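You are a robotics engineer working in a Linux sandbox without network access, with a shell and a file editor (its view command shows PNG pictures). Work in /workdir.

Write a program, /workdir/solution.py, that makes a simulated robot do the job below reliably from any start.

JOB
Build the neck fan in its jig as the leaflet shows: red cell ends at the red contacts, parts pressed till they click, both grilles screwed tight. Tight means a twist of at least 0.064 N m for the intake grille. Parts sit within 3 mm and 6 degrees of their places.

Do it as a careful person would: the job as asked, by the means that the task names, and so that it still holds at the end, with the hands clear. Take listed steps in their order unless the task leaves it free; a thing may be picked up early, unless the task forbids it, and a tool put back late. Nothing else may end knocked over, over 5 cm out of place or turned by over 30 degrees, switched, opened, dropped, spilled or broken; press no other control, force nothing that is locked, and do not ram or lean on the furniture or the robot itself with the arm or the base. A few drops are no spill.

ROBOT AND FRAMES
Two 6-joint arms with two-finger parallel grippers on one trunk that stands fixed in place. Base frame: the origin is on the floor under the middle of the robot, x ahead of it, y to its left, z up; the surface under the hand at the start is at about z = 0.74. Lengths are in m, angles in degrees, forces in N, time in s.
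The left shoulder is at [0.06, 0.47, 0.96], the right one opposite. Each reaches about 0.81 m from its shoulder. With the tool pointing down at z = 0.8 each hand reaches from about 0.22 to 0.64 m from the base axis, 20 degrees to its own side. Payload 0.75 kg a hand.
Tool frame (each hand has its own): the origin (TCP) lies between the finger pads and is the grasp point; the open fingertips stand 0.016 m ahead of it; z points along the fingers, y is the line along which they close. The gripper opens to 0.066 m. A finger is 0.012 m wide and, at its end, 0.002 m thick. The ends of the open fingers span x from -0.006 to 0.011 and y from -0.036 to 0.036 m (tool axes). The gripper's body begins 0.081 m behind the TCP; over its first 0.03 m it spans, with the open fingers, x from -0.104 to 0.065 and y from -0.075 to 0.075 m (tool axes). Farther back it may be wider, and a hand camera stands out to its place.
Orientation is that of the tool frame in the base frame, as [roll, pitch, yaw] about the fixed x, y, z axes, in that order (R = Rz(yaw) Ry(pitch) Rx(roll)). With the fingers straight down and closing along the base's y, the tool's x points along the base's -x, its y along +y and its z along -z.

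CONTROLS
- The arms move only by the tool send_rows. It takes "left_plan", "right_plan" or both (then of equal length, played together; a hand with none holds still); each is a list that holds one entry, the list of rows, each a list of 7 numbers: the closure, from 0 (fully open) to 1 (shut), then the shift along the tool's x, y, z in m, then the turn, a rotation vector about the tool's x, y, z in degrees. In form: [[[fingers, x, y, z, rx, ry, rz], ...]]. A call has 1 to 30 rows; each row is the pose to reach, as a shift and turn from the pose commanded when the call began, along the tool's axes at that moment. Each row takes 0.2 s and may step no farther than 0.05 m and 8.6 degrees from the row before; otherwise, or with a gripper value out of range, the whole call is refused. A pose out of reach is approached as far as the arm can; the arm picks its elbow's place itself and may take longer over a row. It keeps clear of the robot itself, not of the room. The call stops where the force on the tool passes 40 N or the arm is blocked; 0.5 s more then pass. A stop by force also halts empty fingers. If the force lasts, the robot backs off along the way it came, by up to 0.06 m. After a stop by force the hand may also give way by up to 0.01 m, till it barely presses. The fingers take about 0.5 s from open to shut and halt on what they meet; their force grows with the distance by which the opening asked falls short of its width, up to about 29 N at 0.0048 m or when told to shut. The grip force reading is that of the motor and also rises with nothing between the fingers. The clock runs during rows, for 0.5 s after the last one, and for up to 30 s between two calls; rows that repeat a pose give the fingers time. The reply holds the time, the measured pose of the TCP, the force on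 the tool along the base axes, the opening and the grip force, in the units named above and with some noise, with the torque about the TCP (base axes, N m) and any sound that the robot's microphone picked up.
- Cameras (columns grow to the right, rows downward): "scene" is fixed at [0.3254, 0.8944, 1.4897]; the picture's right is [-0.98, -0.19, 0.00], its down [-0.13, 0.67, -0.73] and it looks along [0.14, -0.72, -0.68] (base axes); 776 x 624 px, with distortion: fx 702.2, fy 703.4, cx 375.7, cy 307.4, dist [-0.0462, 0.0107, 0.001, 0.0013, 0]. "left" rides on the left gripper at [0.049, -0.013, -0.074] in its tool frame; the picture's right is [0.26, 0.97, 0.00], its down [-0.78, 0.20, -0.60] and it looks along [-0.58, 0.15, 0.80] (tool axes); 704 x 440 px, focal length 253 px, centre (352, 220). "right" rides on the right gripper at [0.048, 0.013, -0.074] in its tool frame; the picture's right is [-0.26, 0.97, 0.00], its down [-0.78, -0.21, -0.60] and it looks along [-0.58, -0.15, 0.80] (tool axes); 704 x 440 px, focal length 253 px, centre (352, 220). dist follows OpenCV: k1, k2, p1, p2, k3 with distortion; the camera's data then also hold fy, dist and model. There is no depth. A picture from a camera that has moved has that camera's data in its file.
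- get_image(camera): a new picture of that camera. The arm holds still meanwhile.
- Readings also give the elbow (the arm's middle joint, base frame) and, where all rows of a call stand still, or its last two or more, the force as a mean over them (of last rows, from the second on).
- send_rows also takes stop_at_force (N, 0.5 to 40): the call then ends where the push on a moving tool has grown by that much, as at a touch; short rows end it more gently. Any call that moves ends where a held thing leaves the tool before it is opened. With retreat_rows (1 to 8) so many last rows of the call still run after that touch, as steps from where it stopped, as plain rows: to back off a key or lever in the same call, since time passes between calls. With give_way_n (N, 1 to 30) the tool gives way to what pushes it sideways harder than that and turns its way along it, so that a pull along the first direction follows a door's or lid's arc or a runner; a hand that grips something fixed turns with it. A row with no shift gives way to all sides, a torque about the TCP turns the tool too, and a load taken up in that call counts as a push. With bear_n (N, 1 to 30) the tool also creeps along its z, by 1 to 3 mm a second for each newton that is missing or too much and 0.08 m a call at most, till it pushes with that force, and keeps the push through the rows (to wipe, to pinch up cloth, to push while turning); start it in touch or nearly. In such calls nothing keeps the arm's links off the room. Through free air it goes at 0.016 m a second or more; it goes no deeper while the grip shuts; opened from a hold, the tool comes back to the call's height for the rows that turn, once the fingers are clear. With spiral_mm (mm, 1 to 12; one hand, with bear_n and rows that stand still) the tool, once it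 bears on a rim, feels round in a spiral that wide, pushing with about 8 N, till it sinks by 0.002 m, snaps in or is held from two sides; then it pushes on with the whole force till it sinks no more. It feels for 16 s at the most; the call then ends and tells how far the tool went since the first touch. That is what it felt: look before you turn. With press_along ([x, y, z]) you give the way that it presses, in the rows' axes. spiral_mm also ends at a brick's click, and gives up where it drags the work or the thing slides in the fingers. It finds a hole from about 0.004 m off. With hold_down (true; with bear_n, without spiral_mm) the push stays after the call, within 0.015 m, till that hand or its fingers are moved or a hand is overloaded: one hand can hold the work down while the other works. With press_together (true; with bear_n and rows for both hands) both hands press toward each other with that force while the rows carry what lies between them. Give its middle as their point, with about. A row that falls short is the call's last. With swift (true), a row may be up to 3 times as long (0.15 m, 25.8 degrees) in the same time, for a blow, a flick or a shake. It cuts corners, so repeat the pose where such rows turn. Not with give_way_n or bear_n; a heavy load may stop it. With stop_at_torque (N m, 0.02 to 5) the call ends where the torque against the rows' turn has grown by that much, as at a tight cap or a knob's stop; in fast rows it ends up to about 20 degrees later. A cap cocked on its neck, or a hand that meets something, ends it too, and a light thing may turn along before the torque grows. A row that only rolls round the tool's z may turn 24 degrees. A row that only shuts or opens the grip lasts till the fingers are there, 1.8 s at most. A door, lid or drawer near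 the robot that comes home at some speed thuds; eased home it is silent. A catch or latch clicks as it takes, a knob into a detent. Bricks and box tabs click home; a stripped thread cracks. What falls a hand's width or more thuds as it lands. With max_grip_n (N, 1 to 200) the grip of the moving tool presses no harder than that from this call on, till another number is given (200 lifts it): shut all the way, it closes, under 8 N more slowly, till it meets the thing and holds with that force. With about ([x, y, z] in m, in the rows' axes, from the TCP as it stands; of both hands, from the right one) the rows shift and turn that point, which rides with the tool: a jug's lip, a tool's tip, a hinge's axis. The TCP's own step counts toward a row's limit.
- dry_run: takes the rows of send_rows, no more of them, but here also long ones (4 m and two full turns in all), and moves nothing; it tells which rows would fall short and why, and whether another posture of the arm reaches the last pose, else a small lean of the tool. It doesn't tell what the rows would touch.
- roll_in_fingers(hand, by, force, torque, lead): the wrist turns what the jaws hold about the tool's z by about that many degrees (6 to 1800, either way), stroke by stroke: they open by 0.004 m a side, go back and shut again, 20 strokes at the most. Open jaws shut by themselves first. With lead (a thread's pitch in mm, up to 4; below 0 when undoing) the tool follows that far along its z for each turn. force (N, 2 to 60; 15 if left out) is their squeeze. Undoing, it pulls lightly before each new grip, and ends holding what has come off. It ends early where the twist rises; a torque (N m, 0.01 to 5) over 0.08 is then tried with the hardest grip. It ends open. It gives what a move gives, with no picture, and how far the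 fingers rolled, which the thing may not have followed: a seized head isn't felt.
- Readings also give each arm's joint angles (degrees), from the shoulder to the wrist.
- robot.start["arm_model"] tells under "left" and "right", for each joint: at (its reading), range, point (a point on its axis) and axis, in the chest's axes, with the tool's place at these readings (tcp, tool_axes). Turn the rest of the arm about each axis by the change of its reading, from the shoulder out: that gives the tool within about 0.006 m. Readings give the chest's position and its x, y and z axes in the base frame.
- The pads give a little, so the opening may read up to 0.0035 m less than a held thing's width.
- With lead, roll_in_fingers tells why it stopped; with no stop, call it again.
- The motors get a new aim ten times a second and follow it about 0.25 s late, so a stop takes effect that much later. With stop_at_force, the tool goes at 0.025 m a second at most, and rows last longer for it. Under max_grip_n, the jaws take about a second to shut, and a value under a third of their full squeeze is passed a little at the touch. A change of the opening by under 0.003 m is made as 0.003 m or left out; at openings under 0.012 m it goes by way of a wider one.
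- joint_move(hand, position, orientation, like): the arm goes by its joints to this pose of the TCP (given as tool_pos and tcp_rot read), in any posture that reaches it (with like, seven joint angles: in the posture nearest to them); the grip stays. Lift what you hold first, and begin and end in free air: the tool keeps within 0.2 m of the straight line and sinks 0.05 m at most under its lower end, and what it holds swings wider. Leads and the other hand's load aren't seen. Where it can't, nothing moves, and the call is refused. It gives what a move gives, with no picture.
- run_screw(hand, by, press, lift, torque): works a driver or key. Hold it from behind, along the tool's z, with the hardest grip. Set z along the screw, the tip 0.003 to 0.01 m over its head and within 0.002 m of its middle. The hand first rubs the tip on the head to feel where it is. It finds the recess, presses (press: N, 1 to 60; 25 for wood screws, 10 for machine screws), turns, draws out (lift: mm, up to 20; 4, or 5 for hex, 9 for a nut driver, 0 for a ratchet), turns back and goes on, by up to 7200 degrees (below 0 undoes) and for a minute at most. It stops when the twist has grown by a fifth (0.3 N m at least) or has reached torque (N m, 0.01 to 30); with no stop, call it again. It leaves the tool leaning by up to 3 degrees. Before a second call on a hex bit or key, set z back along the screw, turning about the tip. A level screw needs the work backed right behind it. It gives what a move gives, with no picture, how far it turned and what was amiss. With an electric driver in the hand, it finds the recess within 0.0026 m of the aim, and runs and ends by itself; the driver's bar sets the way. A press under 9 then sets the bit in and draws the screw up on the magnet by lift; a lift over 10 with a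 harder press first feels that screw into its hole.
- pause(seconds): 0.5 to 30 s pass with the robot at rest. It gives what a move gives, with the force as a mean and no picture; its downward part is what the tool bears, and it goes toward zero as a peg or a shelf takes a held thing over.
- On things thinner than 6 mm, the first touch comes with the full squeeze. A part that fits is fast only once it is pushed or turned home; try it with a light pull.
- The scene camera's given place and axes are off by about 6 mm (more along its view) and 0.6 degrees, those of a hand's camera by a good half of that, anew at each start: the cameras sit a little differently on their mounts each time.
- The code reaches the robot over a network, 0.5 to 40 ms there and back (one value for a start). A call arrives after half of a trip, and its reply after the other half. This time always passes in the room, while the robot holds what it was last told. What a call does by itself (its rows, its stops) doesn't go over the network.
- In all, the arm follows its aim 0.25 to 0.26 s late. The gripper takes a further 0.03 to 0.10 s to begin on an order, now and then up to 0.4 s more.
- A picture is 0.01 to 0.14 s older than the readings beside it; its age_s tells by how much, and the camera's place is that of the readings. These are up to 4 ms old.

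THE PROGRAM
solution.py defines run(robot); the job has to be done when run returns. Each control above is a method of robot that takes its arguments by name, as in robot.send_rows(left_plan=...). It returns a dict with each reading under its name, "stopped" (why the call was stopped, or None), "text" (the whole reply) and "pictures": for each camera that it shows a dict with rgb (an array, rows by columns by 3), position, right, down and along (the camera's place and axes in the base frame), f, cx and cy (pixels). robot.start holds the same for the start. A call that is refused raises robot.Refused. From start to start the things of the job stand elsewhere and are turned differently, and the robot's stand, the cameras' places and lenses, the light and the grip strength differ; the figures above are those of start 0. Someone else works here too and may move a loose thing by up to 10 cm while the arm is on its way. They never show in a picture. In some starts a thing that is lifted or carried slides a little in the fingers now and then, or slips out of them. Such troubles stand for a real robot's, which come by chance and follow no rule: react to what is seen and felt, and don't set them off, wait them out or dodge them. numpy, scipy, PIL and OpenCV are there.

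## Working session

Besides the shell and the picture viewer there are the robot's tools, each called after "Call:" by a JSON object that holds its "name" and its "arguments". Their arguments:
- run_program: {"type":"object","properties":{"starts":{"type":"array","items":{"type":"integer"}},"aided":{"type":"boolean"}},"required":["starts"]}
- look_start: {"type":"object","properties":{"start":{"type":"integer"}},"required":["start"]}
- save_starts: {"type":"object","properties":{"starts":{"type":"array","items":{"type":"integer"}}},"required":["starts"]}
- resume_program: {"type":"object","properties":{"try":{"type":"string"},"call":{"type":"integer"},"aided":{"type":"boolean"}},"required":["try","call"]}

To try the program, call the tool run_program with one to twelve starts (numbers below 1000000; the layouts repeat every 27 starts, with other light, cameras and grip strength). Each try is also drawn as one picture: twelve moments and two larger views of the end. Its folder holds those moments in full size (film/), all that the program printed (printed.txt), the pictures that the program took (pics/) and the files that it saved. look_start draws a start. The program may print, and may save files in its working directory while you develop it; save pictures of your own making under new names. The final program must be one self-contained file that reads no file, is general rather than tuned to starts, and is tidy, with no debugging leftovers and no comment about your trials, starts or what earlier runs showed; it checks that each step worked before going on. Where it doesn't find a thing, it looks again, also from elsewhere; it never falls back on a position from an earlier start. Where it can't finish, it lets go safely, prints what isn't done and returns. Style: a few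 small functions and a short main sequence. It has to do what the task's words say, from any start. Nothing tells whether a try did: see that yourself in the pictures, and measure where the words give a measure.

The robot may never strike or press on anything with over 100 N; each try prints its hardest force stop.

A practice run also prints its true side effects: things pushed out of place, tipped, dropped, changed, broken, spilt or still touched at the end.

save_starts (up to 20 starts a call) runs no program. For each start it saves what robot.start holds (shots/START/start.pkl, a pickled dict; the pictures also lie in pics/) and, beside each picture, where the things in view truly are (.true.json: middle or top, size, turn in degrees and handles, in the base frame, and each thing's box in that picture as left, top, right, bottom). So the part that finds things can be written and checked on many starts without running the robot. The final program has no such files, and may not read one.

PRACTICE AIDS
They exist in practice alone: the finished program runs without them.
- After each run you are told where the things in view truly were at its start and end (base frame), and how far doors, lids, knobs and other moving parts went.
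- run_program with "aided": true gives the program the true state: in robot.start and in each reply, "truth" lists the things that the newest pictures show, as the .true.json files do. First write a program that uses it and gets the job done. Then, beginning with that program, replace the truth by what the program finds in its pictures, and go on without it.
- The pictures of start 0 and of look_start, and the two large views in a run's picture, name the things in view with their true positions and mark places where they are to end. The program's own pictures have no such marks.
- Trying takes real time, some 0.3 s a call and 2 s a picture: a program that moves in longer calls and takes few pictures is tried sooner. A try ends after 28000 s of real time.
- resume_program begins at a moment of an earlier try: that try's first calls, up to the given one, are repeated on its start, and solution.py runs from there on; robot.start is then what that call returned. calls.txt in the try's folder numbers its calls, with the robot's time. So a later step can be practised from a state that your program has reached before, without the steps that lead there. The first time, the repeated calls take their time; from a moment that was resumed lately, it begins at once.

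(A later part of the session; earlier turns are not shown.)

View /workdir/runs/045_start138/film.png

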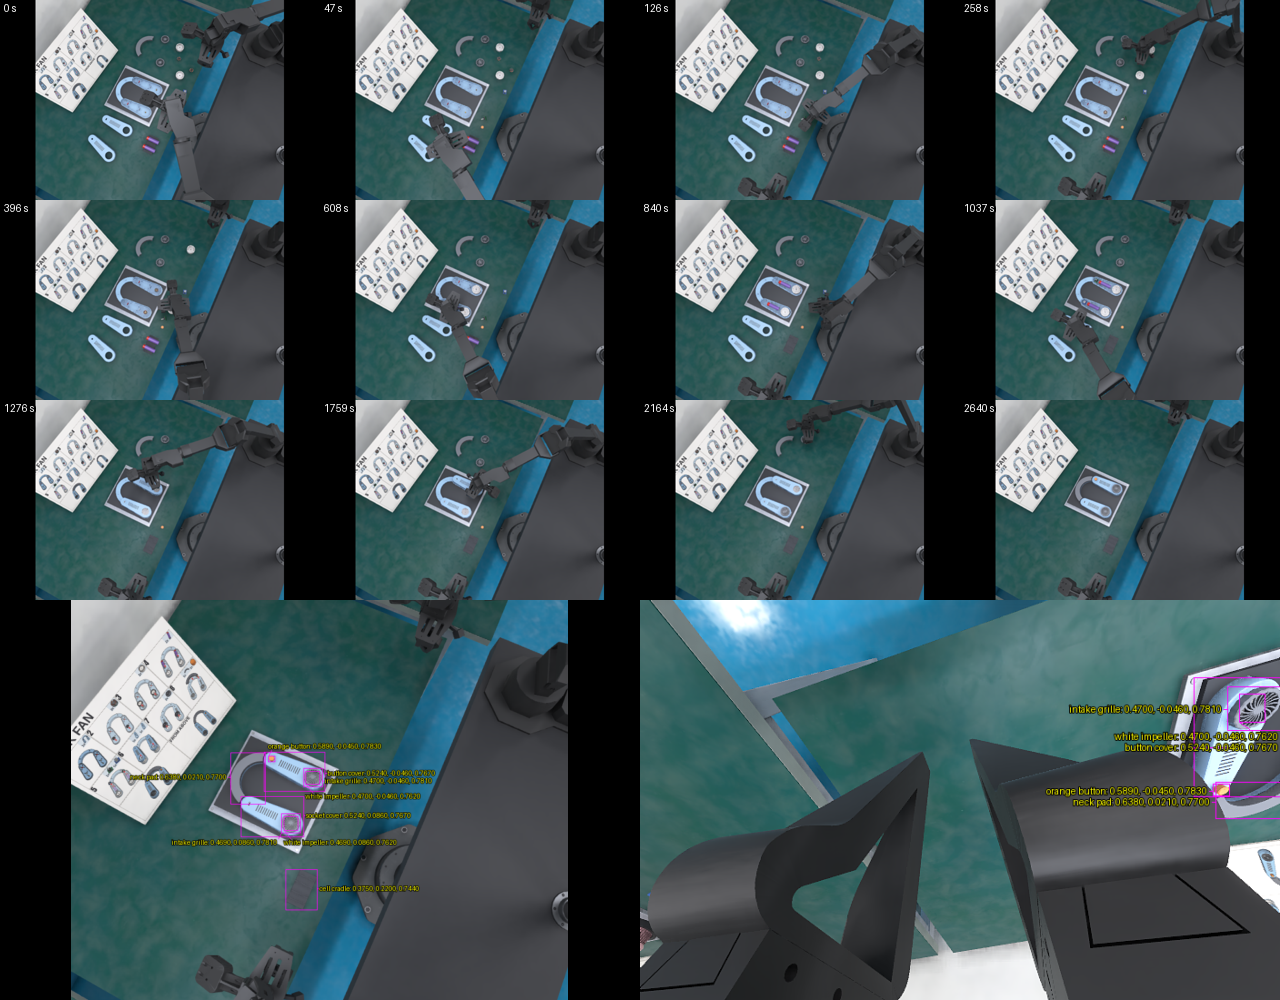

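```bash
cd /workdir; wc -l src/*.py; ls; ls dev; cat src/g_work.py
```

```text
  151 src/a_geo.py
  170 src/b_models.py
  295 src/c_vision.py
  197 src/d_arm.py
  159 src/e_bench.py
  188 src/f_survey.py
  361 src/g_work.py
 1521 total
dev
pics
runs
shots
solution.py
src
start0
tab.py
v
base.py
build.py
cams.pkl
crop.py
ed.py
empty.py
exp_servo.py
exp_survey.py
f1.py
f2.py
f3.py
f4.py
f5.py
finger1.pkl
finger2.pkl
geo.py
harness.py
hv.py
hv2.py
hv3.py
hv4.py
hv5.py
kin.py
l1.py
l2.py
last.sh
ld.py
leaflets.pkl
lib.py
lv.py
lv2.py
lv3.py
lv4.py
m1.py
m2.py
m3.py
m4.py
m5.py
m6.py
m7.py
mont.py
p1.py
parts1.py
plot.py
q1.py
q2.py
q3.py
rp.py
s1.py
shell1.pkl
shell2.pkl
shell3.pkl
shell4.pkl
short.py
sm.py
snaps.py
sv.py
t1.py
t10.py
t11.py
t2.py
t3.py
t4.py
t5.py
t6.py
t6b.py
t7.py
t8.py
t9.py
tools.py
tr.py
v1.py
x1.py
x2.py
x3.py
x4.py
x5.py
x6.py
x7.py
x8.py


# ---------------------------------------------------------------- picking up and setting down

def lower(arm, T, height=0, tolerance=1.0):
    """Comes down to this height above a pose, or till it touches, and returns the height reached.

    It never corrects upward, as the shoulder has wide play when it reverses.
    """
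    for above in (28, 16, 10) if height > 0 else ():
        if arm.miss(T)[2] > height + above + 4 and arm.pressure < TOUCH:
            arm.step(shift(z=height + above) @ T)
    trace = []  #dev
    for _ in range(30):
        *aside, above = arm.miss(shift(z=height) @ T)
        trace.append(f'{norm(aside):.1f}/{above:.1f}/{arm.pressure:.0f}')  #dev
        if arm.pressure > TOUCH or (above < 0.8 and norm(aside) < tolerance):
            break
        arm.creep(T, np.clip(0.7 * above, 0, 3) if norm(aside) < tolerance + 0.35 * above else 0)
        if "robot's body" in arm.reply['text']:
            raise Trouble('the hand would meet the trunk')
    log('   lower', height, *trace, 'drag', arm.force[2] - arm.pressure)
    return arm.miss(T)[2]


def rise(arm, height=HOVER):
    start = arm.tool
    for above in (6, 14, height):
        arm.step(shift(z=above) @ start)


def sight_part(bench, arm, part, doubt):
    """Measures a loose part again from close by."""
    view, ground = arm.view(*arm.photograph()), shift(*part.pose[:2, 3])
    shape, others = part.shape.at(inv(ground)), JIG + bench.assembly()
    spread = [doubt, doubt, min(part.kind.radius / 20, 1.5), 0.5, 0.5, 6 if part.kind.period or lean(part.pose) > 20 else 0.1]
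    frame, quality, _ = fit(view, shape, ground, spread, others, (3 * doubt, 4, 3))
    log('  sight', quality, likeness(view, shape.at(frame), others), to_twist(inv(ground) @ frame))
    snap(view, [shape.at(frame)], frame[:3, 3], text=f'sight {quality:.2f}')
    if quality * likeness(view, shape.at(frame), others) < 0.25:
        part.decoys.append(part.pose @ part.kind.middle)
        part.lose()
        raise Trouble('it is not where it was')
    part.pose = frame @ inv(ground) @ part.pose


def pick(bench, part, leg):
    arm, grip, relief = leg.arm, inv(part.pose) @ leg.source @ leg.grip, Relief(bench.scene(without=part))
    openings = [min(leg.width + PLAY * k, 66) for k in (2, 1)]
    opening = min(openings, key=lambda opening: np.round(strain(arm, part.pose @ grip[None], opening, relief)))
    arm.open_to(opening)
    bench.travel(arm, arm.joints(shift(z=HOVER) @ part.pose @ grip))
    sight_part(bench, arm, part, 5)
    lower(arm, part.pose @ grip, 7 + part.shape.faces[..., 2].max() - (part.pose @ grip @ TIP)[2, 3], 3)
    sight_part(bench, arm, part, 2)
    tool = part.pose @ grip
    part.lose()
    if lower(arm, tool, 0.5) > 3.5:
        raise Trouble('the fingers met something on the way down')
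    arm.open_to(0)
    log('  closed', arm.opening, leg.width, arm.reply[arm.side + '_finger_force'], arm.miss(tool))
    if not max(leg.width - 4.5, 0.5) < arm.opening < 1.15 * leg.width + 2:
        raise Trouble('the fingers did not get it')
    arm.take(part, tool @ inv(leg.grip))
    rise(arm)


def sight_load(arm, view, others):
    """Measures how the part sits in the fingers, where it may have slid or swivelled."""
    pinch, shape = arm.tool @ TIP, arm.load.kind.shape.at(inv(arm.pinched @ TIP))
    last = inv(TIP) @ inv(arm.grip) @ arm.pinched @ TIP
    frame, quality, _ = fit(view, shape, pinch, [1, 0.5, 0.7, 1, 2, 2], others, (8, 4, 3), start=last)
    slid, better, _ = max((fit(view, shape, pinch @ slide, [2, 0.6, 1.5, 2, 8, 4], others, (8, 4, 3)) for slide in SLIDES),
                          key=lambda result: result[1])
    log('  load', quality, to_twist(inv(pinch) @ frame), 'wide', better, to_twist(inv(pinch) @ slid), arm.opening)
    arm.grip = arm.pinched @ TIP @ inv(slid if better > quality + 0.08 else frame) @ arm.tool
    if better > quality + 0.08:
        arm.pinched = arm.grip


def let_go(arm):
    opening, arm.load = arm.opening + SLACK + 1, None
    arm.ease()
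    arm.open_to(opening)
    rise(arm)


def set_down(bench, arm, target):
    part = arm.load
    bench.travel(arm, arm.joints(shift(z=HOVER) @ target @ arm.grip))
    sight_load(arm, arm.view(*arm.photograph()), JIG)
    lower(arm, target @ arm.grip, 6, 3)
    if lower(arm, target @ arm.grip, -8, 3) > 7:
        raise Trouble('the spot for it is taken')
    pose = arm.tool @ inv(arm.grip)
    log('  down', to_twist(pose), arm.force)
    part.pose = pose if pose[2, 2] < 0.7 else level(pose) @ part.kind.rests[-1]
    let_go(arm)


def free_hand(bench, arm):
    """Gets a hand clear of the work; what it holds goes to a free spot on the table."""
    if arm.load:
        arm.ease()
        rise(arm)
        kind, relief = arm.load.kind, Relief(bench.scene())
        spots = np.concatenate(bench.spots(kind, 360, relief)[:, None] @ [kind.rests[-1], kind.on_table(arm.tool @ inv(arm.grip))])
        costs = strain(arm, spots @ arm.grip, arm.opening + SLACK, relief) + 3 * (1 - spots[:, 2, 2])
        if not np.isfinite(costs).any():
            raise Trouble('there is no spot to put it down')
        arm.failures.append(spots[costs.argmin()] @ arm.grip)
        set_down(bench, arm, spots[costs.argmin()])
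    elif (arm.tool @ TIP)[2, 3] < HOVER:
        let_go(arm)


# ---------------------------------------------------------------- putting together

def sight_shell(bench, arm, view, guess=None):
    """The shell's pose as this arm sees it from here."""
    others = JIG + arm.load.kind.shape.at(arm.tool @ inv(arm.grip)) if arm.load else JIG
    guess, spread = (np.eye(4), [2.5, 2.5, 2, 0.6, 0.6, 0.8]) if guess is None else (guess, [1.2, 1.2, 1.2, 0.4, 0.4, 0.4])
    frame, quality, covariance = fit(view, bench.assembly(), guess, spread, others, (10, 4, 3), 900)
    log('  shell', quality, to_twist(frame), np.sqrt(np.diag(covariance))[:3])
    return frame


def align(bench, arm, shell=None):
    """Measures both the held part and the shell in one picture; returns the shell's pose."""
    view = arm.view(*arm.photograph())
    sight_load(arm, view, JIG + bench.assembly())
    shell = sight_shell(bench, arm, view, shell)
    snap(view, [arm.load.kind.shape.at(arm.tool @ inv(arm.grip)), bench.assembly().at(shell)], (arm.tool @ TIP)[:3, 3], 110, 2, 'align')
    return shell


def feel_in(arm, pose, force):
    """Feels round for the fit for as long as that gains depth; returns the height that is left."""
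    for _ in range(3):
        height = arm.miss(pose)[2]
        if height < 1.5 or arm.clicked:
            break
        arm.spiral(force)
        log('  spiral', arm.miss(pose), arm.force)
        if arm.miss(pose)[2] > height - 4:
            break
    return arm.miss(pose)[2]


def set_in(bench, arm, target):
    """Guides the held part down into its place; returns the shell's pose."""
    fitting = FITTINGS[arm.load.name]
    bench.travel(arm, arm.joints(shift(z=HOVER) @ target @ arm.grip))
    for force in (9, 11, 13):
        shell = align(bench, arm)
        for gate in fitting.gates:
            lower(arm, shell @ target @ arm.grip, gate + 7, 3)
            shell = align(bench, arm, shell)
            lower(arm, shell @ target @ arm.grip, gate + 1.5, 0.7)
        lower(arm, shell @ target @ arm.grip, -5, 3)
        log('  touch', arm.miss(shell @ target @ arm.grip), arm.force)
        if feel_in(arm, shell @ target @ arm.grip, force) < fitting.give or arm.clicked:
            return shell
        arm.ease()
        rise(arm)
    raise Trouble('it does not go in')


def press(arm, limit=33):
    """Presses harder and harder, till there is a click or the fingers slide."""
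    start = arm.tool
    trace = []  #dev
    for _ in range(18):
        if not arm.clicked and arm.pressure < limit and arm.miss(start)[2] > -7:
            arm.push(3)
            trace.append(f'{norm(arm.miss(start)[:2]):.1f}/{arm.miss(start)[2]:.1f}/{norm(arm.force[:2]):.0f}/{arm.pressure:.0f}')  #dev
    log('  press', *trace, arm.clicked)
    return arm.clicked


def press_home(bench, part):
    """Presses a part that lies in its place with the fingertips."""
    x, z, opening = FITTINGS[part.name].top
    poses = part.goal @ np.array([hold(x, 0, z + 1, yaw, tilt) for yaw in range(0, 360, 15) for tilt in TILTS])
    costs = np.array([strain(arm, poses, opening, Relief(bench.scene(without=part))) for arm in bench.arms])
    if costs.min() == np.inf:
        return False
    side, best = np.unravel_index(costs.argmin(), costs.shape)
    arm, pose = bench.arms[side], poses[best]
    bench.travel(arm, arm.joints(shift(z=HOVER) @ pose))
    shell = sight_shell(bench, arm, arm.view(*arm.photograph()))
    arm.open_to(opening)
    lower(arm, shell @ pose, 8)
    if lower(arm, shell @ pose, -6, 2) < 7:
        press(arm)
    arm.ease()
    rise(arm)
    return arm.clicked


def lies_in_place(bench, arm, part):
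    view = arm.view(*arm.photograph())
    shell = sight_shell(bench, arm, view)
    frame, quality, _ = fit(view, part.kind.shape, shell @ part.goal, [3, 3, 2, 2, 2, 3], bench.assembly().at(shell), (12, 4, 3))
    log('  lies', quality, to_twist(inv(shell @ part.goal) @ frame))
    snap(view, [part.kind.shape.at(frame), bench.assembly().at(shell)], frame[:3, 3], 110, 2, 'lies')
    return quality > 0.4 and np.all(np.abs(to_twist(inv(shell @ part.goal) @ frame)) < [3, 3, 5.5, 6, 6, 6])


def snap_in(bench, part, arm, pose):
    """Presses the held part till it clicks, with the fingertips if it slides in the grip."""
    if not press(arm) and arm.miss(pose)[2] > -2:
        arm.ease()
        arm.spiral(9)
        log('  spiral', arm.miss(pose), arm.force)
        press(arm)
    if not arm.clicked:
        arm.ease()
        if not lies_in_place(bench, arm, part):
            raise Trouble('it missed its place')
    part.pose = part.goal
    let_go(arm)
    if not arm.clicked and not press_home(bench, part):
        part.pose = shift(z=1.5) @ part.goal
        raise Trouble('it does not click')


def lay_on(bench, part, arm):
    """Presses the pad down on its pegs, and checks that it stays there."""
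    press(arm, 15)
    part.pose = part.goal
    let_go(arm)
    if not lies_in_place(bench, arm, part):
        part.lose()
        raise Trouble('it does not lie on its pegs')


def free_turn(arm, poses, relief):
    """How far each of these tool poses, 10 degrees apart clockwise, can be turned on."""
    cost = strain(arm, poses, 66, relief)
    free = np.tile(cost < max(6, cost.min() + 4), 2)
    return np.array([10 * (np.cumprod(free[k:k + 18]).sum() - 1) for k in range(36)])


def best_stroke(bench, part, relief):
    """The arm, the tool's pose and the angle for the handiest stroke round the grille."""
    strokes = []
    for arm, (grip, _) in itertools.product(bench.arms, part.kind.holds):
        poses = part.goal @ CLOCKWISE @ grip
        angles = free_turn(arm, poses, relief)
        merit = angles - 2 * lean(poses) - 3 * np.minimum(strain(arm, poses, 66, relief), 12)
        strokes.append((merit.max(), arm, poses[merit.argmax()], angles[merit.argmax()]))
    return max(strokes, key=lambda stroke: stroke[0])[1:]


def stroke(arm, axis, angle):
    """Turns the grille while bearing on it; returns how far, and whether it came to a stop and then bore a firm twist."""
    start = arm.tool
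    arm.wind(axis, max(angle, 5), stop_at_torque=0.1, **arm.bearing(3))
    turned, stopped = abs(to_twist(arm.tool @ inv(start))[5]), bool(arm.reply['stopped'])
    log('  stroke', angle, 'did', -turned, arm.q, (arm.tool @ TIP)[:3, 3], arm.opening, arm.force, arm.moment, (arm.reply['stopped'] or '')[:50])
    for _ in range(10):
        if stopped and arm.moment[2] < FIRM:
            arm.wind(axis, 2)
            log('     twist', arm.moment, to_twist(arm.tool @ inv(start))[5], (arm.tool @ TIP)[:3, 3], arm.opening)
    return turned, stopped and arm.moment[2] >= FIRM


def screw(bench, part, arm, shell):
    """Turns the held grille down its thread, stroke by stroke. A stop before the thread's end has to be met twice."""
    relief, axis = Relief(bench.scene(without=part)), part.goal[:3, 3]
    angle = free_turn(arm, shift(*axis) @ CLOCKWISE @ shift(*-axis) @ arm.tool, relief)[0]
    turner, start, span = best_stroke(bench, part, relief)
    arm.load, part.pose, left = None, part.goal, THREAD
    for _ in range(1800 // max(span, 40)):
        turned, firm = stroke(arm, apply(shell, axis), angle)
        arm.open_to(66)
        rise(arm, 25)
        if firm and turned > left:
            return
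        arm, angle, left = turner, span, 0 if firm else left - turned
        arm.open_to(66)
        bench.travel(arm, arm.joints(shift(z=35) @ start))
        shell = sight_shell(bench, arm, arm.view(*arm.photograph()))
        lower(arm, shell @ start, 1.5)
        arm.open_to(0)
        log('  regrip', (arm.tool @ TIP)[:3, 3], arm.opening)
    raise Trouble('it does not get tight')


def mount(bench, part, leg):
    shell = set_in(bench, leg.arm, leg.target)
    if part.name == 'grille':
        screw(bench, part, leg.arm, shell)
    elif part.name == 'pad':
        lay_on(bench, part, leg.arm)
    else:
        snap_in(bench, part, leg.arm, shell @ leg.target @ leg.arm.grip)
    part.fitted = True


# ---------------------------------------------------------------- the job

def advance(bench, part):
    """Takes a part one leg farther: to a handier spot, or into its place. A pose that fails is shunned afterward."""
    for arm in bench.arms:
        free_hand(bench, arm)
        arm.clicks = 0
    if part.pose is None:
        relocate(bench, part)
    leg = bench.route(part)
    log('==', part.name, leg.arm.side, 'FINAL' if leg.final else 'to', leg.target[:2, 3], 'from', part.pose[:3, 3], 'lean', lean(leg.source @ leg.grip), lean(leg.target @ leg.grip), 'width', leg.width, 't', leg.arm.reply['t'], 'cost', bench.cost, 'tilts', np.degrees(np.arccos([min(part.pose[2, 2], 1), min(leg.target[2, 2], 1)])))
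    try:
        pick(bench, part, leg)
        mount(bench, part, leg) if leg.final else set_down(bench, leg.arm, leg.target)
    except Trouble:
        leg.arm.failures.append(min((T @ leg.grip for T in (leg.source, leg.target)), key=lambda T: apart(T, leg.arm.tool)))
        if not (leg.final and leg.arm.clicked):
            raise
        part.pose, part.fitted, leg.arm.load = part.goal, True, None


def install(bench, part):
    for arm in bench.arms:
        arm.failures = []
    for _ in range(LEGS):
        checkpoint(bench, f'{bench.parts.index(part):02d}')
        try:
            advance(bench, part)
        except Trouble as trouble:
            print(f'{part.name}: {trouble}')
        if part.fitted:
            return
        if part.searches > 3:
            break
    raise Trouble(f'the {part.name} could not be fitted')


def withdraw(bench):
    """Lets go of whatever the hands hold, and takes them out of the way."""
    for arm in bench.arms:
        for _ in range(3):
            try:
                free_hand(bench, arm)
                bench.travel_alone(arm, PARKED)
                break
            except Trouble as trouble:
                print(f'{arm.side} hand: {trouble}')


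def run(robot):
    bench = Bench(robot)
    try:
        get_bearings(bench)
        for part in bench.parts:
            install(bench, part)
    except Trouble as trouble:
        print(f'Stopped: {trouble}.')
    withdraw(bench)
    undone = [part.name for part in bench.parts if not part.fitted]
    print('Not done: ' + ', '.join(undone) if undone else 'The neck fan is built.')
```

```bash
cd /workdir; cat src/d_arm.py src/e_bench.py
```

```text
# ---------------------------------------------------------------- the arms

SIGN = {'left': -1, 'right': 1}
MOUNT = {'left': shift(48.5, -13, -74) @ turn(2, 75.17) @ turn(0, -36.63),
         'right': shift(48.5, 13, -74) @ turn(2, 104.83) @ turn(0, -36.63)}
TABLE_Z = 740
STIFFNESS = np.array([300, 300, 300, 50, 50, 10])  # N m per radian
PARKED = np.array([15, -10, 115, 0, 75, 15])
LOWEST, HIGHEST = np.array([-170, -100, 20, -170, 14, -168]), np.array([170, 69, 170, 170, 122, 168])


class Trouble(Exception):
    """A step that did not work."""


def forward(side, q):
    """The tool's pose for six joint angles."""
    s = SIGN[side]
    arm = shift(60, -470 * s, 220) @ turn(2, s * q[0]) @ turn(1, q[1]) @ shift(60, 0, 300) @ turn(1, q[2] - 90)
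    return arm @ shift(300) @ turn(0, s * q[3]) @ turn(1, q[4]) @ turn(0, s * q[5]) @ shift(199.7) @ turn(1, 90)


def inverse(side, T):
    """The joint angles for a pose or an array of poses; beyond its reach the elbow's angle is 11."""
    s, upper = SIGN[side], np.hypot(60, 300)
    x, y, z = np.moveaxis(T[..., :3, 3] - 199.7 * T[..., :3, 2] - [60, -470 * s, 220], -1, 0)
    bend = np.arccos(np.clip((x * x + y * y + z * z - upper ** 2 - 300 ** 2) / (600 * upper), -1, 1))
    swing, crank = np.degrees(np.arctan2(y, x)), np.degrees(np.arctan(0.2))
    lift = np.degrees(np.arctan2(np.hypot(x, y), z) - np.arctan2(300 * np.sin(bend), upper + 300 * np.cos(bend))) - crank
    elbow = np.degrees(bend) + crank
    W = turn(1, 90 - lift - elbow) @ turn(2, -swing) @ T @ turn(1, -90)
    wrist = np.degrees([s * np.arctan2(W[..., 1, 0], -W[..., 2, 0]), np.arccos(np.clip(W[..., 0, 0], -1, 1)),
                        s * np.arctan2(W[..., 0, 1], W[..., 0, 2])])
    return np.stack([s * swing, lift, elbow, *wrist], -1)


class Arm:
    """One arm. Its poses are true ones in the world: the readings, corrected by what its camera saw."""

    DOUBT = np.array([1, 1.5, 1.5, 2.5, 2.5, 2.5, 30, 30, 2, 0.2, 0.2, 5, 0.5, 0.5, 0.5, 0.2, 0.2, 0.2])

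    def __init__(self, robot, side):
        self.robot, self.side, self.closure, self.drags, self.failures, self.clicks = robot, side, 0.0, [], [], 0
        self.load = self.width = self.grip = self.pinched = None
        self.mount, self.stand, self.errors, self.sightings = MOUNT[side], shift(-420, -60), np.zeros(18), []
        self.read(robot.start)

    def read(self, reply):
        T = shift(*np.multiply(reply[self.side + '_tool_pos'], 1000) - [0, 0, TABLE_Z])
        T[:3, :3] = Rotation.from_euler('xyz', reply[self.side + '_tcp_rot'], degrees=True).as_matrix()
        self.q, self.opening = inverse(self.side, T), 1000 * reply[self.side + '_gripper_width']
        self.force, self.moment, self.reply = np.array(reply[self.side + '_force']), np.array(reply[self.side + '_moment']), reply
        self.clicks += reply['text'].count('snap') - reply['text'].count('pop')
        if self.load:
            self.load.trail = [(self.tool @ inv(self.grip) @ self.load.kind.middle)[:2, 3]] + self.load.trail[:1]
            if self.opening < max(self.width - 4, self.width / 2):
                self.load = None
                raise Trouble('it slipped out of the fingers')

    def take(self, part, pose):
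        """Notes that the fingers have closed on a part at this pose."""
        self.load, self.width = part, self.opening
        self.grip = self.pinched = inv(pose) @ self.tool

    @property
    def clicked(self):
        """Whether more has snapped home than popped out since the count was reset."""
        return self.clicks > 0

    @property
    def pressure(self):
        """The upward force, beyond what the joints' friction showed while the tool was sinking freely."""
        return self.force[2] - np.median(self.drags[-5:] or [3])

    def model(self, q, errors):
        """The errors are six joint offsets, a twist of the arm's stand and a twist of its hand."""
        return from_twist(errors[6:12]) @ self.stand @ forward(self.side, (q + errors[:6]).T) @ from_twist(errors[12:])

    @property
    def tool(self):
        return self.model(self.q, self.errors)

    def joints(self, T):
        before, after = from_twist(self.errors[6:12]) @ self.stand, from_twist(self.errors[12:])
        return inverse(self.side, inv(before) @ T @ inv(after)) - self.errors[:6]

    def reaches(self, T):
        q = self.joints(T)
        return ((q > LOWEST) & (q < HIGHEST)).all(-1)

    def learn(self, q, camera, covariance):
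        """Adds a measured camera pose and fits the arm's errors to all of them."""
        floor = np.diag(np.square([0.5, 0.5, 0.5, 0.15, 0.15, 0.15]))
        self.sightings.append((q, camera, np.linalg.cholesky(inv(4 * covariance + floor)).T))
        qs, cameras, weights = map(np.array, zip(*self.sightings))

        def misses(errors):
            miss = to_twist(cameras @ inv(self.model(qs, errors) @ self.mount))
            return np.r_[(weights @ miss[..., None]).ravel(), errors / self.DOUBT]
        self.errors = least_squares(misses, self.errors, loss='soft_l1', f_scale=2, xtol=1e-4, ftol=1e-4).x

    def view(self, picture, q, opening):
        return View(picture, self.model(q, self.errors) @ self.mount, finger_shape(opening).at(inv(self.mount)))

    def photograph(self):
        reply = self.robot.get_image(camera=self.side)
        return reply['pictures'][self.side], self.q, self.opening

    def find_mount(self):
        """Measures where the camera sits from where it sees the fingertips."""
        upright = turn(0, 180)
        view = View(self.photograph()[0], upright @ MOUNT[self.side], None)
        tool, quality, _ = fit(view, finger_shape(self.opening), upright, [3, 3, 3, 0.2, 0.2, 0.2], reaches=(30, 10, 4, 3))
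        self.mount = inv(tool) @ view.pose
        return quality > 0.75

    def aim(self, target, distance, yaw, tilt):
        """The tool pose from which the target shows in the clear upper part of the picture."""
        T = turn(2, yaw) @ turn(1, -tilt) @ DOWN
        return shift(*(target - apply(T @ self.mount, distance * unit(np.array([0, -0.4, 1]))))) @ T

    def rows(self, moves, **options):
        plan = [[self.closure, *(np.divide(move, [1000, 1000, 1000, 1, 1, 1])).tolist()] for move in moves]
        height = self.tool[2, 3]
        try:
            self.read(self.robot.send_rows(**{self.side + '_plan': [plan]}, **options))
        except self.robot.Refused:
            raise Trouble('the arm refused a move')
        if self.tool[2, 3] < height - 1.5 and self.pressure < 6:
            self.drags.append(self.force[2])

    def open_to(self, opening, **options):
        self.closure = float(np.clip(1 - opening / 66, 0, 1))
        self.rows(np.zeros((3, 6)), **options)

    def swing(self, q):
        """Goes to these joint angles, through free air."""
        goal, self.drags = forward(self.side, q), []
        try:
            self.read(self.robot.joint_move(hand=self.side, position=((goal[:3, 3] + [0, 0, TABLE_Z]) / 1000).tolist(),
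                                            orientation=Rotation.from_matrix(goal[:3, :3]).as_euler('xyz', degrees=True).tolist(),
                                            like=np.insert(q, 2, 0).tolist()))
        except self.robot.Refused:
            log('REFUSED', self.q, q)
            raise Trouble('the arm found no way')

    def follow(self, path, **options):
        """Moves through these joint angles."""
        self.rows(to_twist(inv(forward(self.side, self.q)) @ forward(self.side, path.T)), **options)

    def change(self, angles, count=2):
        """Adds these joint angles to the commanded ones."""
        move = to_twist(inv(forward(self.side, self.q)) @ forward(self.side, self.q + angles))
        self.rows(np.linspace(0, move, count + 1)[1:])

    def step(self, T):
        """Makes good the way from where the tool is to T."""
        self.change(self.joints(T) - self.q, min(int(norm((T - self.tool)[:3, 3]) / 4 + norm(self.joints(T) - self.q)) + 2, 30))

    def creep(self, T, drop):
        """Sinks a little and steers the fingertips over T. The big joints stick, so only the wrist steers."""
        steering = np.eye(6)[[1, 3, 4, 5]]
        poses = np.r_[self.model(self.q + steering, self.errors), [T]] @ TIP
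        here = self.tool @ TIP
        *effects, miss = np.c_[poses[:, :3, 3] - here[:3, 3], to_twist(poses @ inv(here))[:, 5]]
        self.change(np.linalg.solve(np.transpose(effects), [*0.7 * miss[:2], -drop, 0.5 * miss[3]]) @ steering)

    def wind(self, axis, angle, **options):
        """Turns the hand clockwise round an upright axis."""
        poses = shift(*axis) @ turn(2, np.linspace(0, -angle, int(angle / 8.2) + 2)[1:]) @ shift(*-axis) @ self.tool
        self.follow(self.joints(poses), **options)

    def miss(self, T):
        """Where the fingertips are, counted from where they would be at T."""
        return ((self.tool - T) @ TIP)[:3, 3]

    def push(self, force):
        """Adds this much downward force at the fingertips, by asking of each joint what that force would bend it."""
        levers = ((self.model(self.q + np.eye(6), self.errors) - self.tool) @ TIP)[:, 2, 3] * np.degrees(0.001)
        self.change(np.degrees(-force * levers / STIFFNESS), 2 + int(abs(force) / 4))

    def ease(self):
        """Takes back what the hand presses with, downward and sideways."""
        if self.pressure > 3:
            self.push(1 - self.pressure)
        t0, f0 = self.tool, self.force  #dev
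        self.rows(np.zeros((4, 6)), give_way_n=1)
        log('  ease', f0, self.force, self.miss(t0))

    def bearing(self, force):
        """The options with which a move presses straight down."""
        return {'bear_n': force, 'press_along': (-self.tool[2, :3]).tolist()}

    def spiral(self, force):
        self.rows(np.zeros((8, 6)), spiral_mm=3, **self.bearing(force))


# ---------------------------------------------------------------- the bench and the ways across it

HOVER = 65  # the height from which the hand comes down
PLAY, SLACK = 10, 7  # how much wider than a part the fingers open, to pick it up and to let it go
TOUCH = 4.5  # the force that counts as a touch
FIRM = 0.3  # the twist (N m) at which a grille is tight for sure, whatever the joints' friction adds
THREAD = 1000  # the least turn that brings a grille down its thread
SURE = 0.36  # the score above which a find of the survey needs no closer look
FAINT, CLEAR = 0.03, 0.075  # the scores above which a lost part may be there, and is
LEGS = 14  # how often a part may be picked up
CLOCKWISE = turn(2, np.arange(0, -360, -10))
SLIDES = [shift(x) for x in (0, 4, -4, 8, -8)] + [turn(1, 15), turn(1, -15)]  # how a part may move in the grip
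Leg = collections.namedtuple('Leg', 'arm source grip width target final')


class Part:
    """A part with its place in the shell.

    While it is lost it has no pose, only a trail of where it last was. Decoys are poses at which it was wrongly seen.
    """

    def __init__(self, name, *place):
        self.name, self.kind, self.goal = name, KINDS[name], shift(*place)
        self.pose, self.trail, self.decoys, self.searches, self.fitted = None, [], [], 0, False

    @property
    def shape(self):
        return self.kind.shape.at(self.pose)

    def lose(self):
        self.pose, self.trail = None, [(self.pose @ self.kind.middle)[:2, 3]]


class Relief:
    """The heights of whatever stands on the table, grown sideways by 1, 6 and 15 mm."""

    def __init__(self, shape):
        heights = from_above(shape, LOW, HIGH, 1)[0].copy()
        self.fine, self.near, self.wide = (cv2.dilate(heights, np.ones((2 * r + 1, 2 * r + 1))) for r in (1, 6, 15))

    def gap(self, heights, points):
        """The least height of each set of points above the relief."""
        return (points[..., 2] - heights[cells(points, 1)]).min(-1)


def strain(arm, poses, opening, relief):
    """How awkward each of these tool poses is to come down to; infinite if out of reach or obstructed."""
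    q, cost = arm.joints(poses), np.full(poses.shape[:-2], np.inf)
    ok = arm.reaches(poses) & arm.reaches(shift(z=HOVER) @ poses)
    T, (tips, body) = poses[ok], hand_points(opening)
    room, tips = relief.gap(relief.wide, apply(T, body)), apply(T, tips)
    gaze = np.degrees(np.arccos(-T[:, 2, :3] @ unit(TIP[:3, 3] - arm.mount[:3, 3])))
    stretch = np.maximum((q[ok][:, [1, 2, 4]] - [60, 55, 32]) / [4, -20, -10], 0)
    posture = (lean(T) / 25) ** 2 + (gaze / 55) ** 4 + (stretch ** 2).sum(1) + (q[ok][:, 5] / 160) ** 4
    crowding = 1.5 * (relief.gap(relief.near, tips) < 0) + np.clip(1 - room / 25, 0, 1)
    for failed in arm.failures:
        posture += (norm((T - failed)[:, :3, 3], axis=1) < 30) * np.where((T * failed)[:, :3, :3].sum((1, 2)) > 2.7, 3, 1)
    cost[ok] = np.where((relief.gap(relief.fine, tips) > 0.3) & (room > 5), posture + crowding, np.inf)
    return cost


def cheapest(arms, kind, holds, sources, targets, onward, relief):
    """For each source pose, the cost of the best leg to any target plus its onward cost; and that leg for the first."""
    costs, best, final = np.full(len(sources), np.inf), None, onward.max() == 0
    near = np.argsort(onward)[:300]
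    ends, awry = targets[near, None] @ kind.spins, np.r_[[0] * len(kind.spins), 3 + np.abs(kind.skews) / 6]
    for arm, (grip, width) in itertools.product(arms, holds):
        pinch = shift(*(grip @ TIP)[:3, 3])
        starts = sources[:, None] @ np.r_[kind.spins, pinch @ turn(2, kind.skews) @ inv(pinch)]
        shaky = 5 * (width < 6) + apart(pinch, kind.middle) / 20
        placing = (1 if final else 0.5) * strain(arm, ends @ grip, width + SLACK, relief) + onward[near, None] + shaky
        if placing.min() < costs.max():
            picking = 0.5 * strain(arm, starts @ grip, width + PLAY, relief) + awry
            if picking[0].min() + placing.min() < costs[0]:
                best = Leg(arm, starts[0, picking[0].argmin()], grip, width, ends.reshape(-1, 4, 4)[placing.argmin()], final)
            costs = np.minimum(costs, picking.min(1) + placing.min())
    return costs, best


class Bench:
    """All that is known of the work place. Bare marks the free table top, in squares of 4 mm."""

    def __init__(self, robot):
        self.arms = [Arm(robot, side) for side in SIGN]
        self.parts = [Part(*step) for step in STEPS]
        self.furniture, self.bare = JIG, None

    def scene(self, without=None):
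        return sum([self.furniture, SHELL] + [p.shape for p in self.parts if p.pose is not None and p is not without])

    def assembly(self):
        return sum([SHELL] + [p.shape for p in self.parts if p.fitted])

    def spots(self, kind, period, relief):
        """Poses on the table in which a part has room around it: the roomiest in each square of 48 mm."""
        room = 4 * cv2.distanceTransform(np.uint8(self.bare & (relief.fine[::4, ::4] == 0)), cv2.DIST_L2, 5)
        outline = np.unique(np.round(np.r_[kind.shape.faces.mean(1), kind.shape.faces[:, 0]] * [1, 1, 0] / 6) * 6, axis=0)
        squares = np.array([[shift(x + dx, y + dy) for dx in (0, 12, -12, 24) for dy in (0, 12, -12, 24)]
                            for x in range(-168, 220, 48) for y in range(-432, 433, 48)])
        spots = []
        for yaw in range(0, period or 1, 30):
            least = np.minimum(room[cells(apply(squares @ turn(2, yaw), outline), 4)].min(-1), 32)
            spots.append(squares[np.arange(len(squares)), least.argmax(1)][least.max(1) >= 12] @ turn(2, yaw))
        return np.concatenate(spots)

    def route(self, part):
        """The next leg of the part's best way: straight to its place, or by way of free spots on the table."""
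        kind, relief, stages = part.kind, Relief(self.scene(without=part)), part.kind.stages(part.pose)
        spots = self.spots(kind, 360 if len(stages) > 3 else kind.period, relief)
        onward, legs = np.zeros(1), []
        for holds, release, rest in stages:
            costs, leg = cheapest(self.arms, kind, holds, np.r_[[part.pose], spots @ rest],
                                  spots @ release if legs else part.goal[None], onward, relief)
            onward = np.minimum(costs[1:] + 1.5, onward if legs and release is rest else np.inf)
            legs.append((costs[0], leg))
            cost, leg = min(legs, key=lambda item: item[0])
            if cost <= onward.min(initial=np.inf):
                break
        if leg is None:
            part.lose()
            raise Trouble('no hand can take it to its place')
        self.cost = cost  #dev
        return leg

    def travel(self, arm, goal):
        """Goes to these joint angles by the most direct way that clears everything; the other arm stands aside."""
        for other in self.arms:
            if other is not arm and np.abs(other.q - PARKED).max() > 10:
                self.travel_alone(other, PARKED)
        self.travel_alone(arm, goal)

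    def travel_alone(self, arm, goal):
        relief, points = Relief(self.scene()), np.concatenate(hand_points(arm.opening))[::2]
        if arm.load:
            points = np.r_[points, apply(inv(arm.grip), arm.load.kind.shape.faces.mean(1))]

        def room(path):
            qs = np.concatenate([np.linspace(a, b, 25) for a, b in zip([arm.q] + path, path)])
            return min(relief.gap(relief.wide, apply(arm.model(qs, arm.errors), points)).min(), 18)
        ends = np.array([arm.q, goal])
        raised = [arm.joints(shift(z=z) @ arm.model(ends, arm.errors)).clip(LOWEST, HIGHEST) for z in (30, 80)]
        tucked = np.where([1, 0, 0, 1, 0, 1], ends, PARKED)
        for q in max(([*way, goal] for way in [[], *raised, tucked]), key=room):
            for stage in np.linspace(arm.q, q, int(np.abs(q - arm.q).max() / 60) + 2)[1:]:
                arm.swing(stage)

    def look_at(self, arm, target, distance=310, yaws=range(-60, 61, 20), unlike=()):
        """A shot of a point from the handiest pose unlike those of the given views, or None if there is no such pose."""
        poses = np.array([arm.aim(np.array(target), distance, yaw, tilt) for yaw in yaws for tilt in (-15, 0, 15, 30, 45)])
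        cost = strain(arm, shift(z=-40) @ poses, 66, Relief(self.scene()))
        for view in unlike:
            cost += 10 * np.maximum(0.7 - norm(unit((poses @ arm.mount)[:, :3, 3] - target) - unit(view.pose[:3, 3] - target), axis=1), 0)
        if cost.min() < np.inf:
            self.travel(arm, arm.joints(poses[cost.argmin()]))
            if arm.closure:
                arm.open_to(66)
            return arm.photograph()
```

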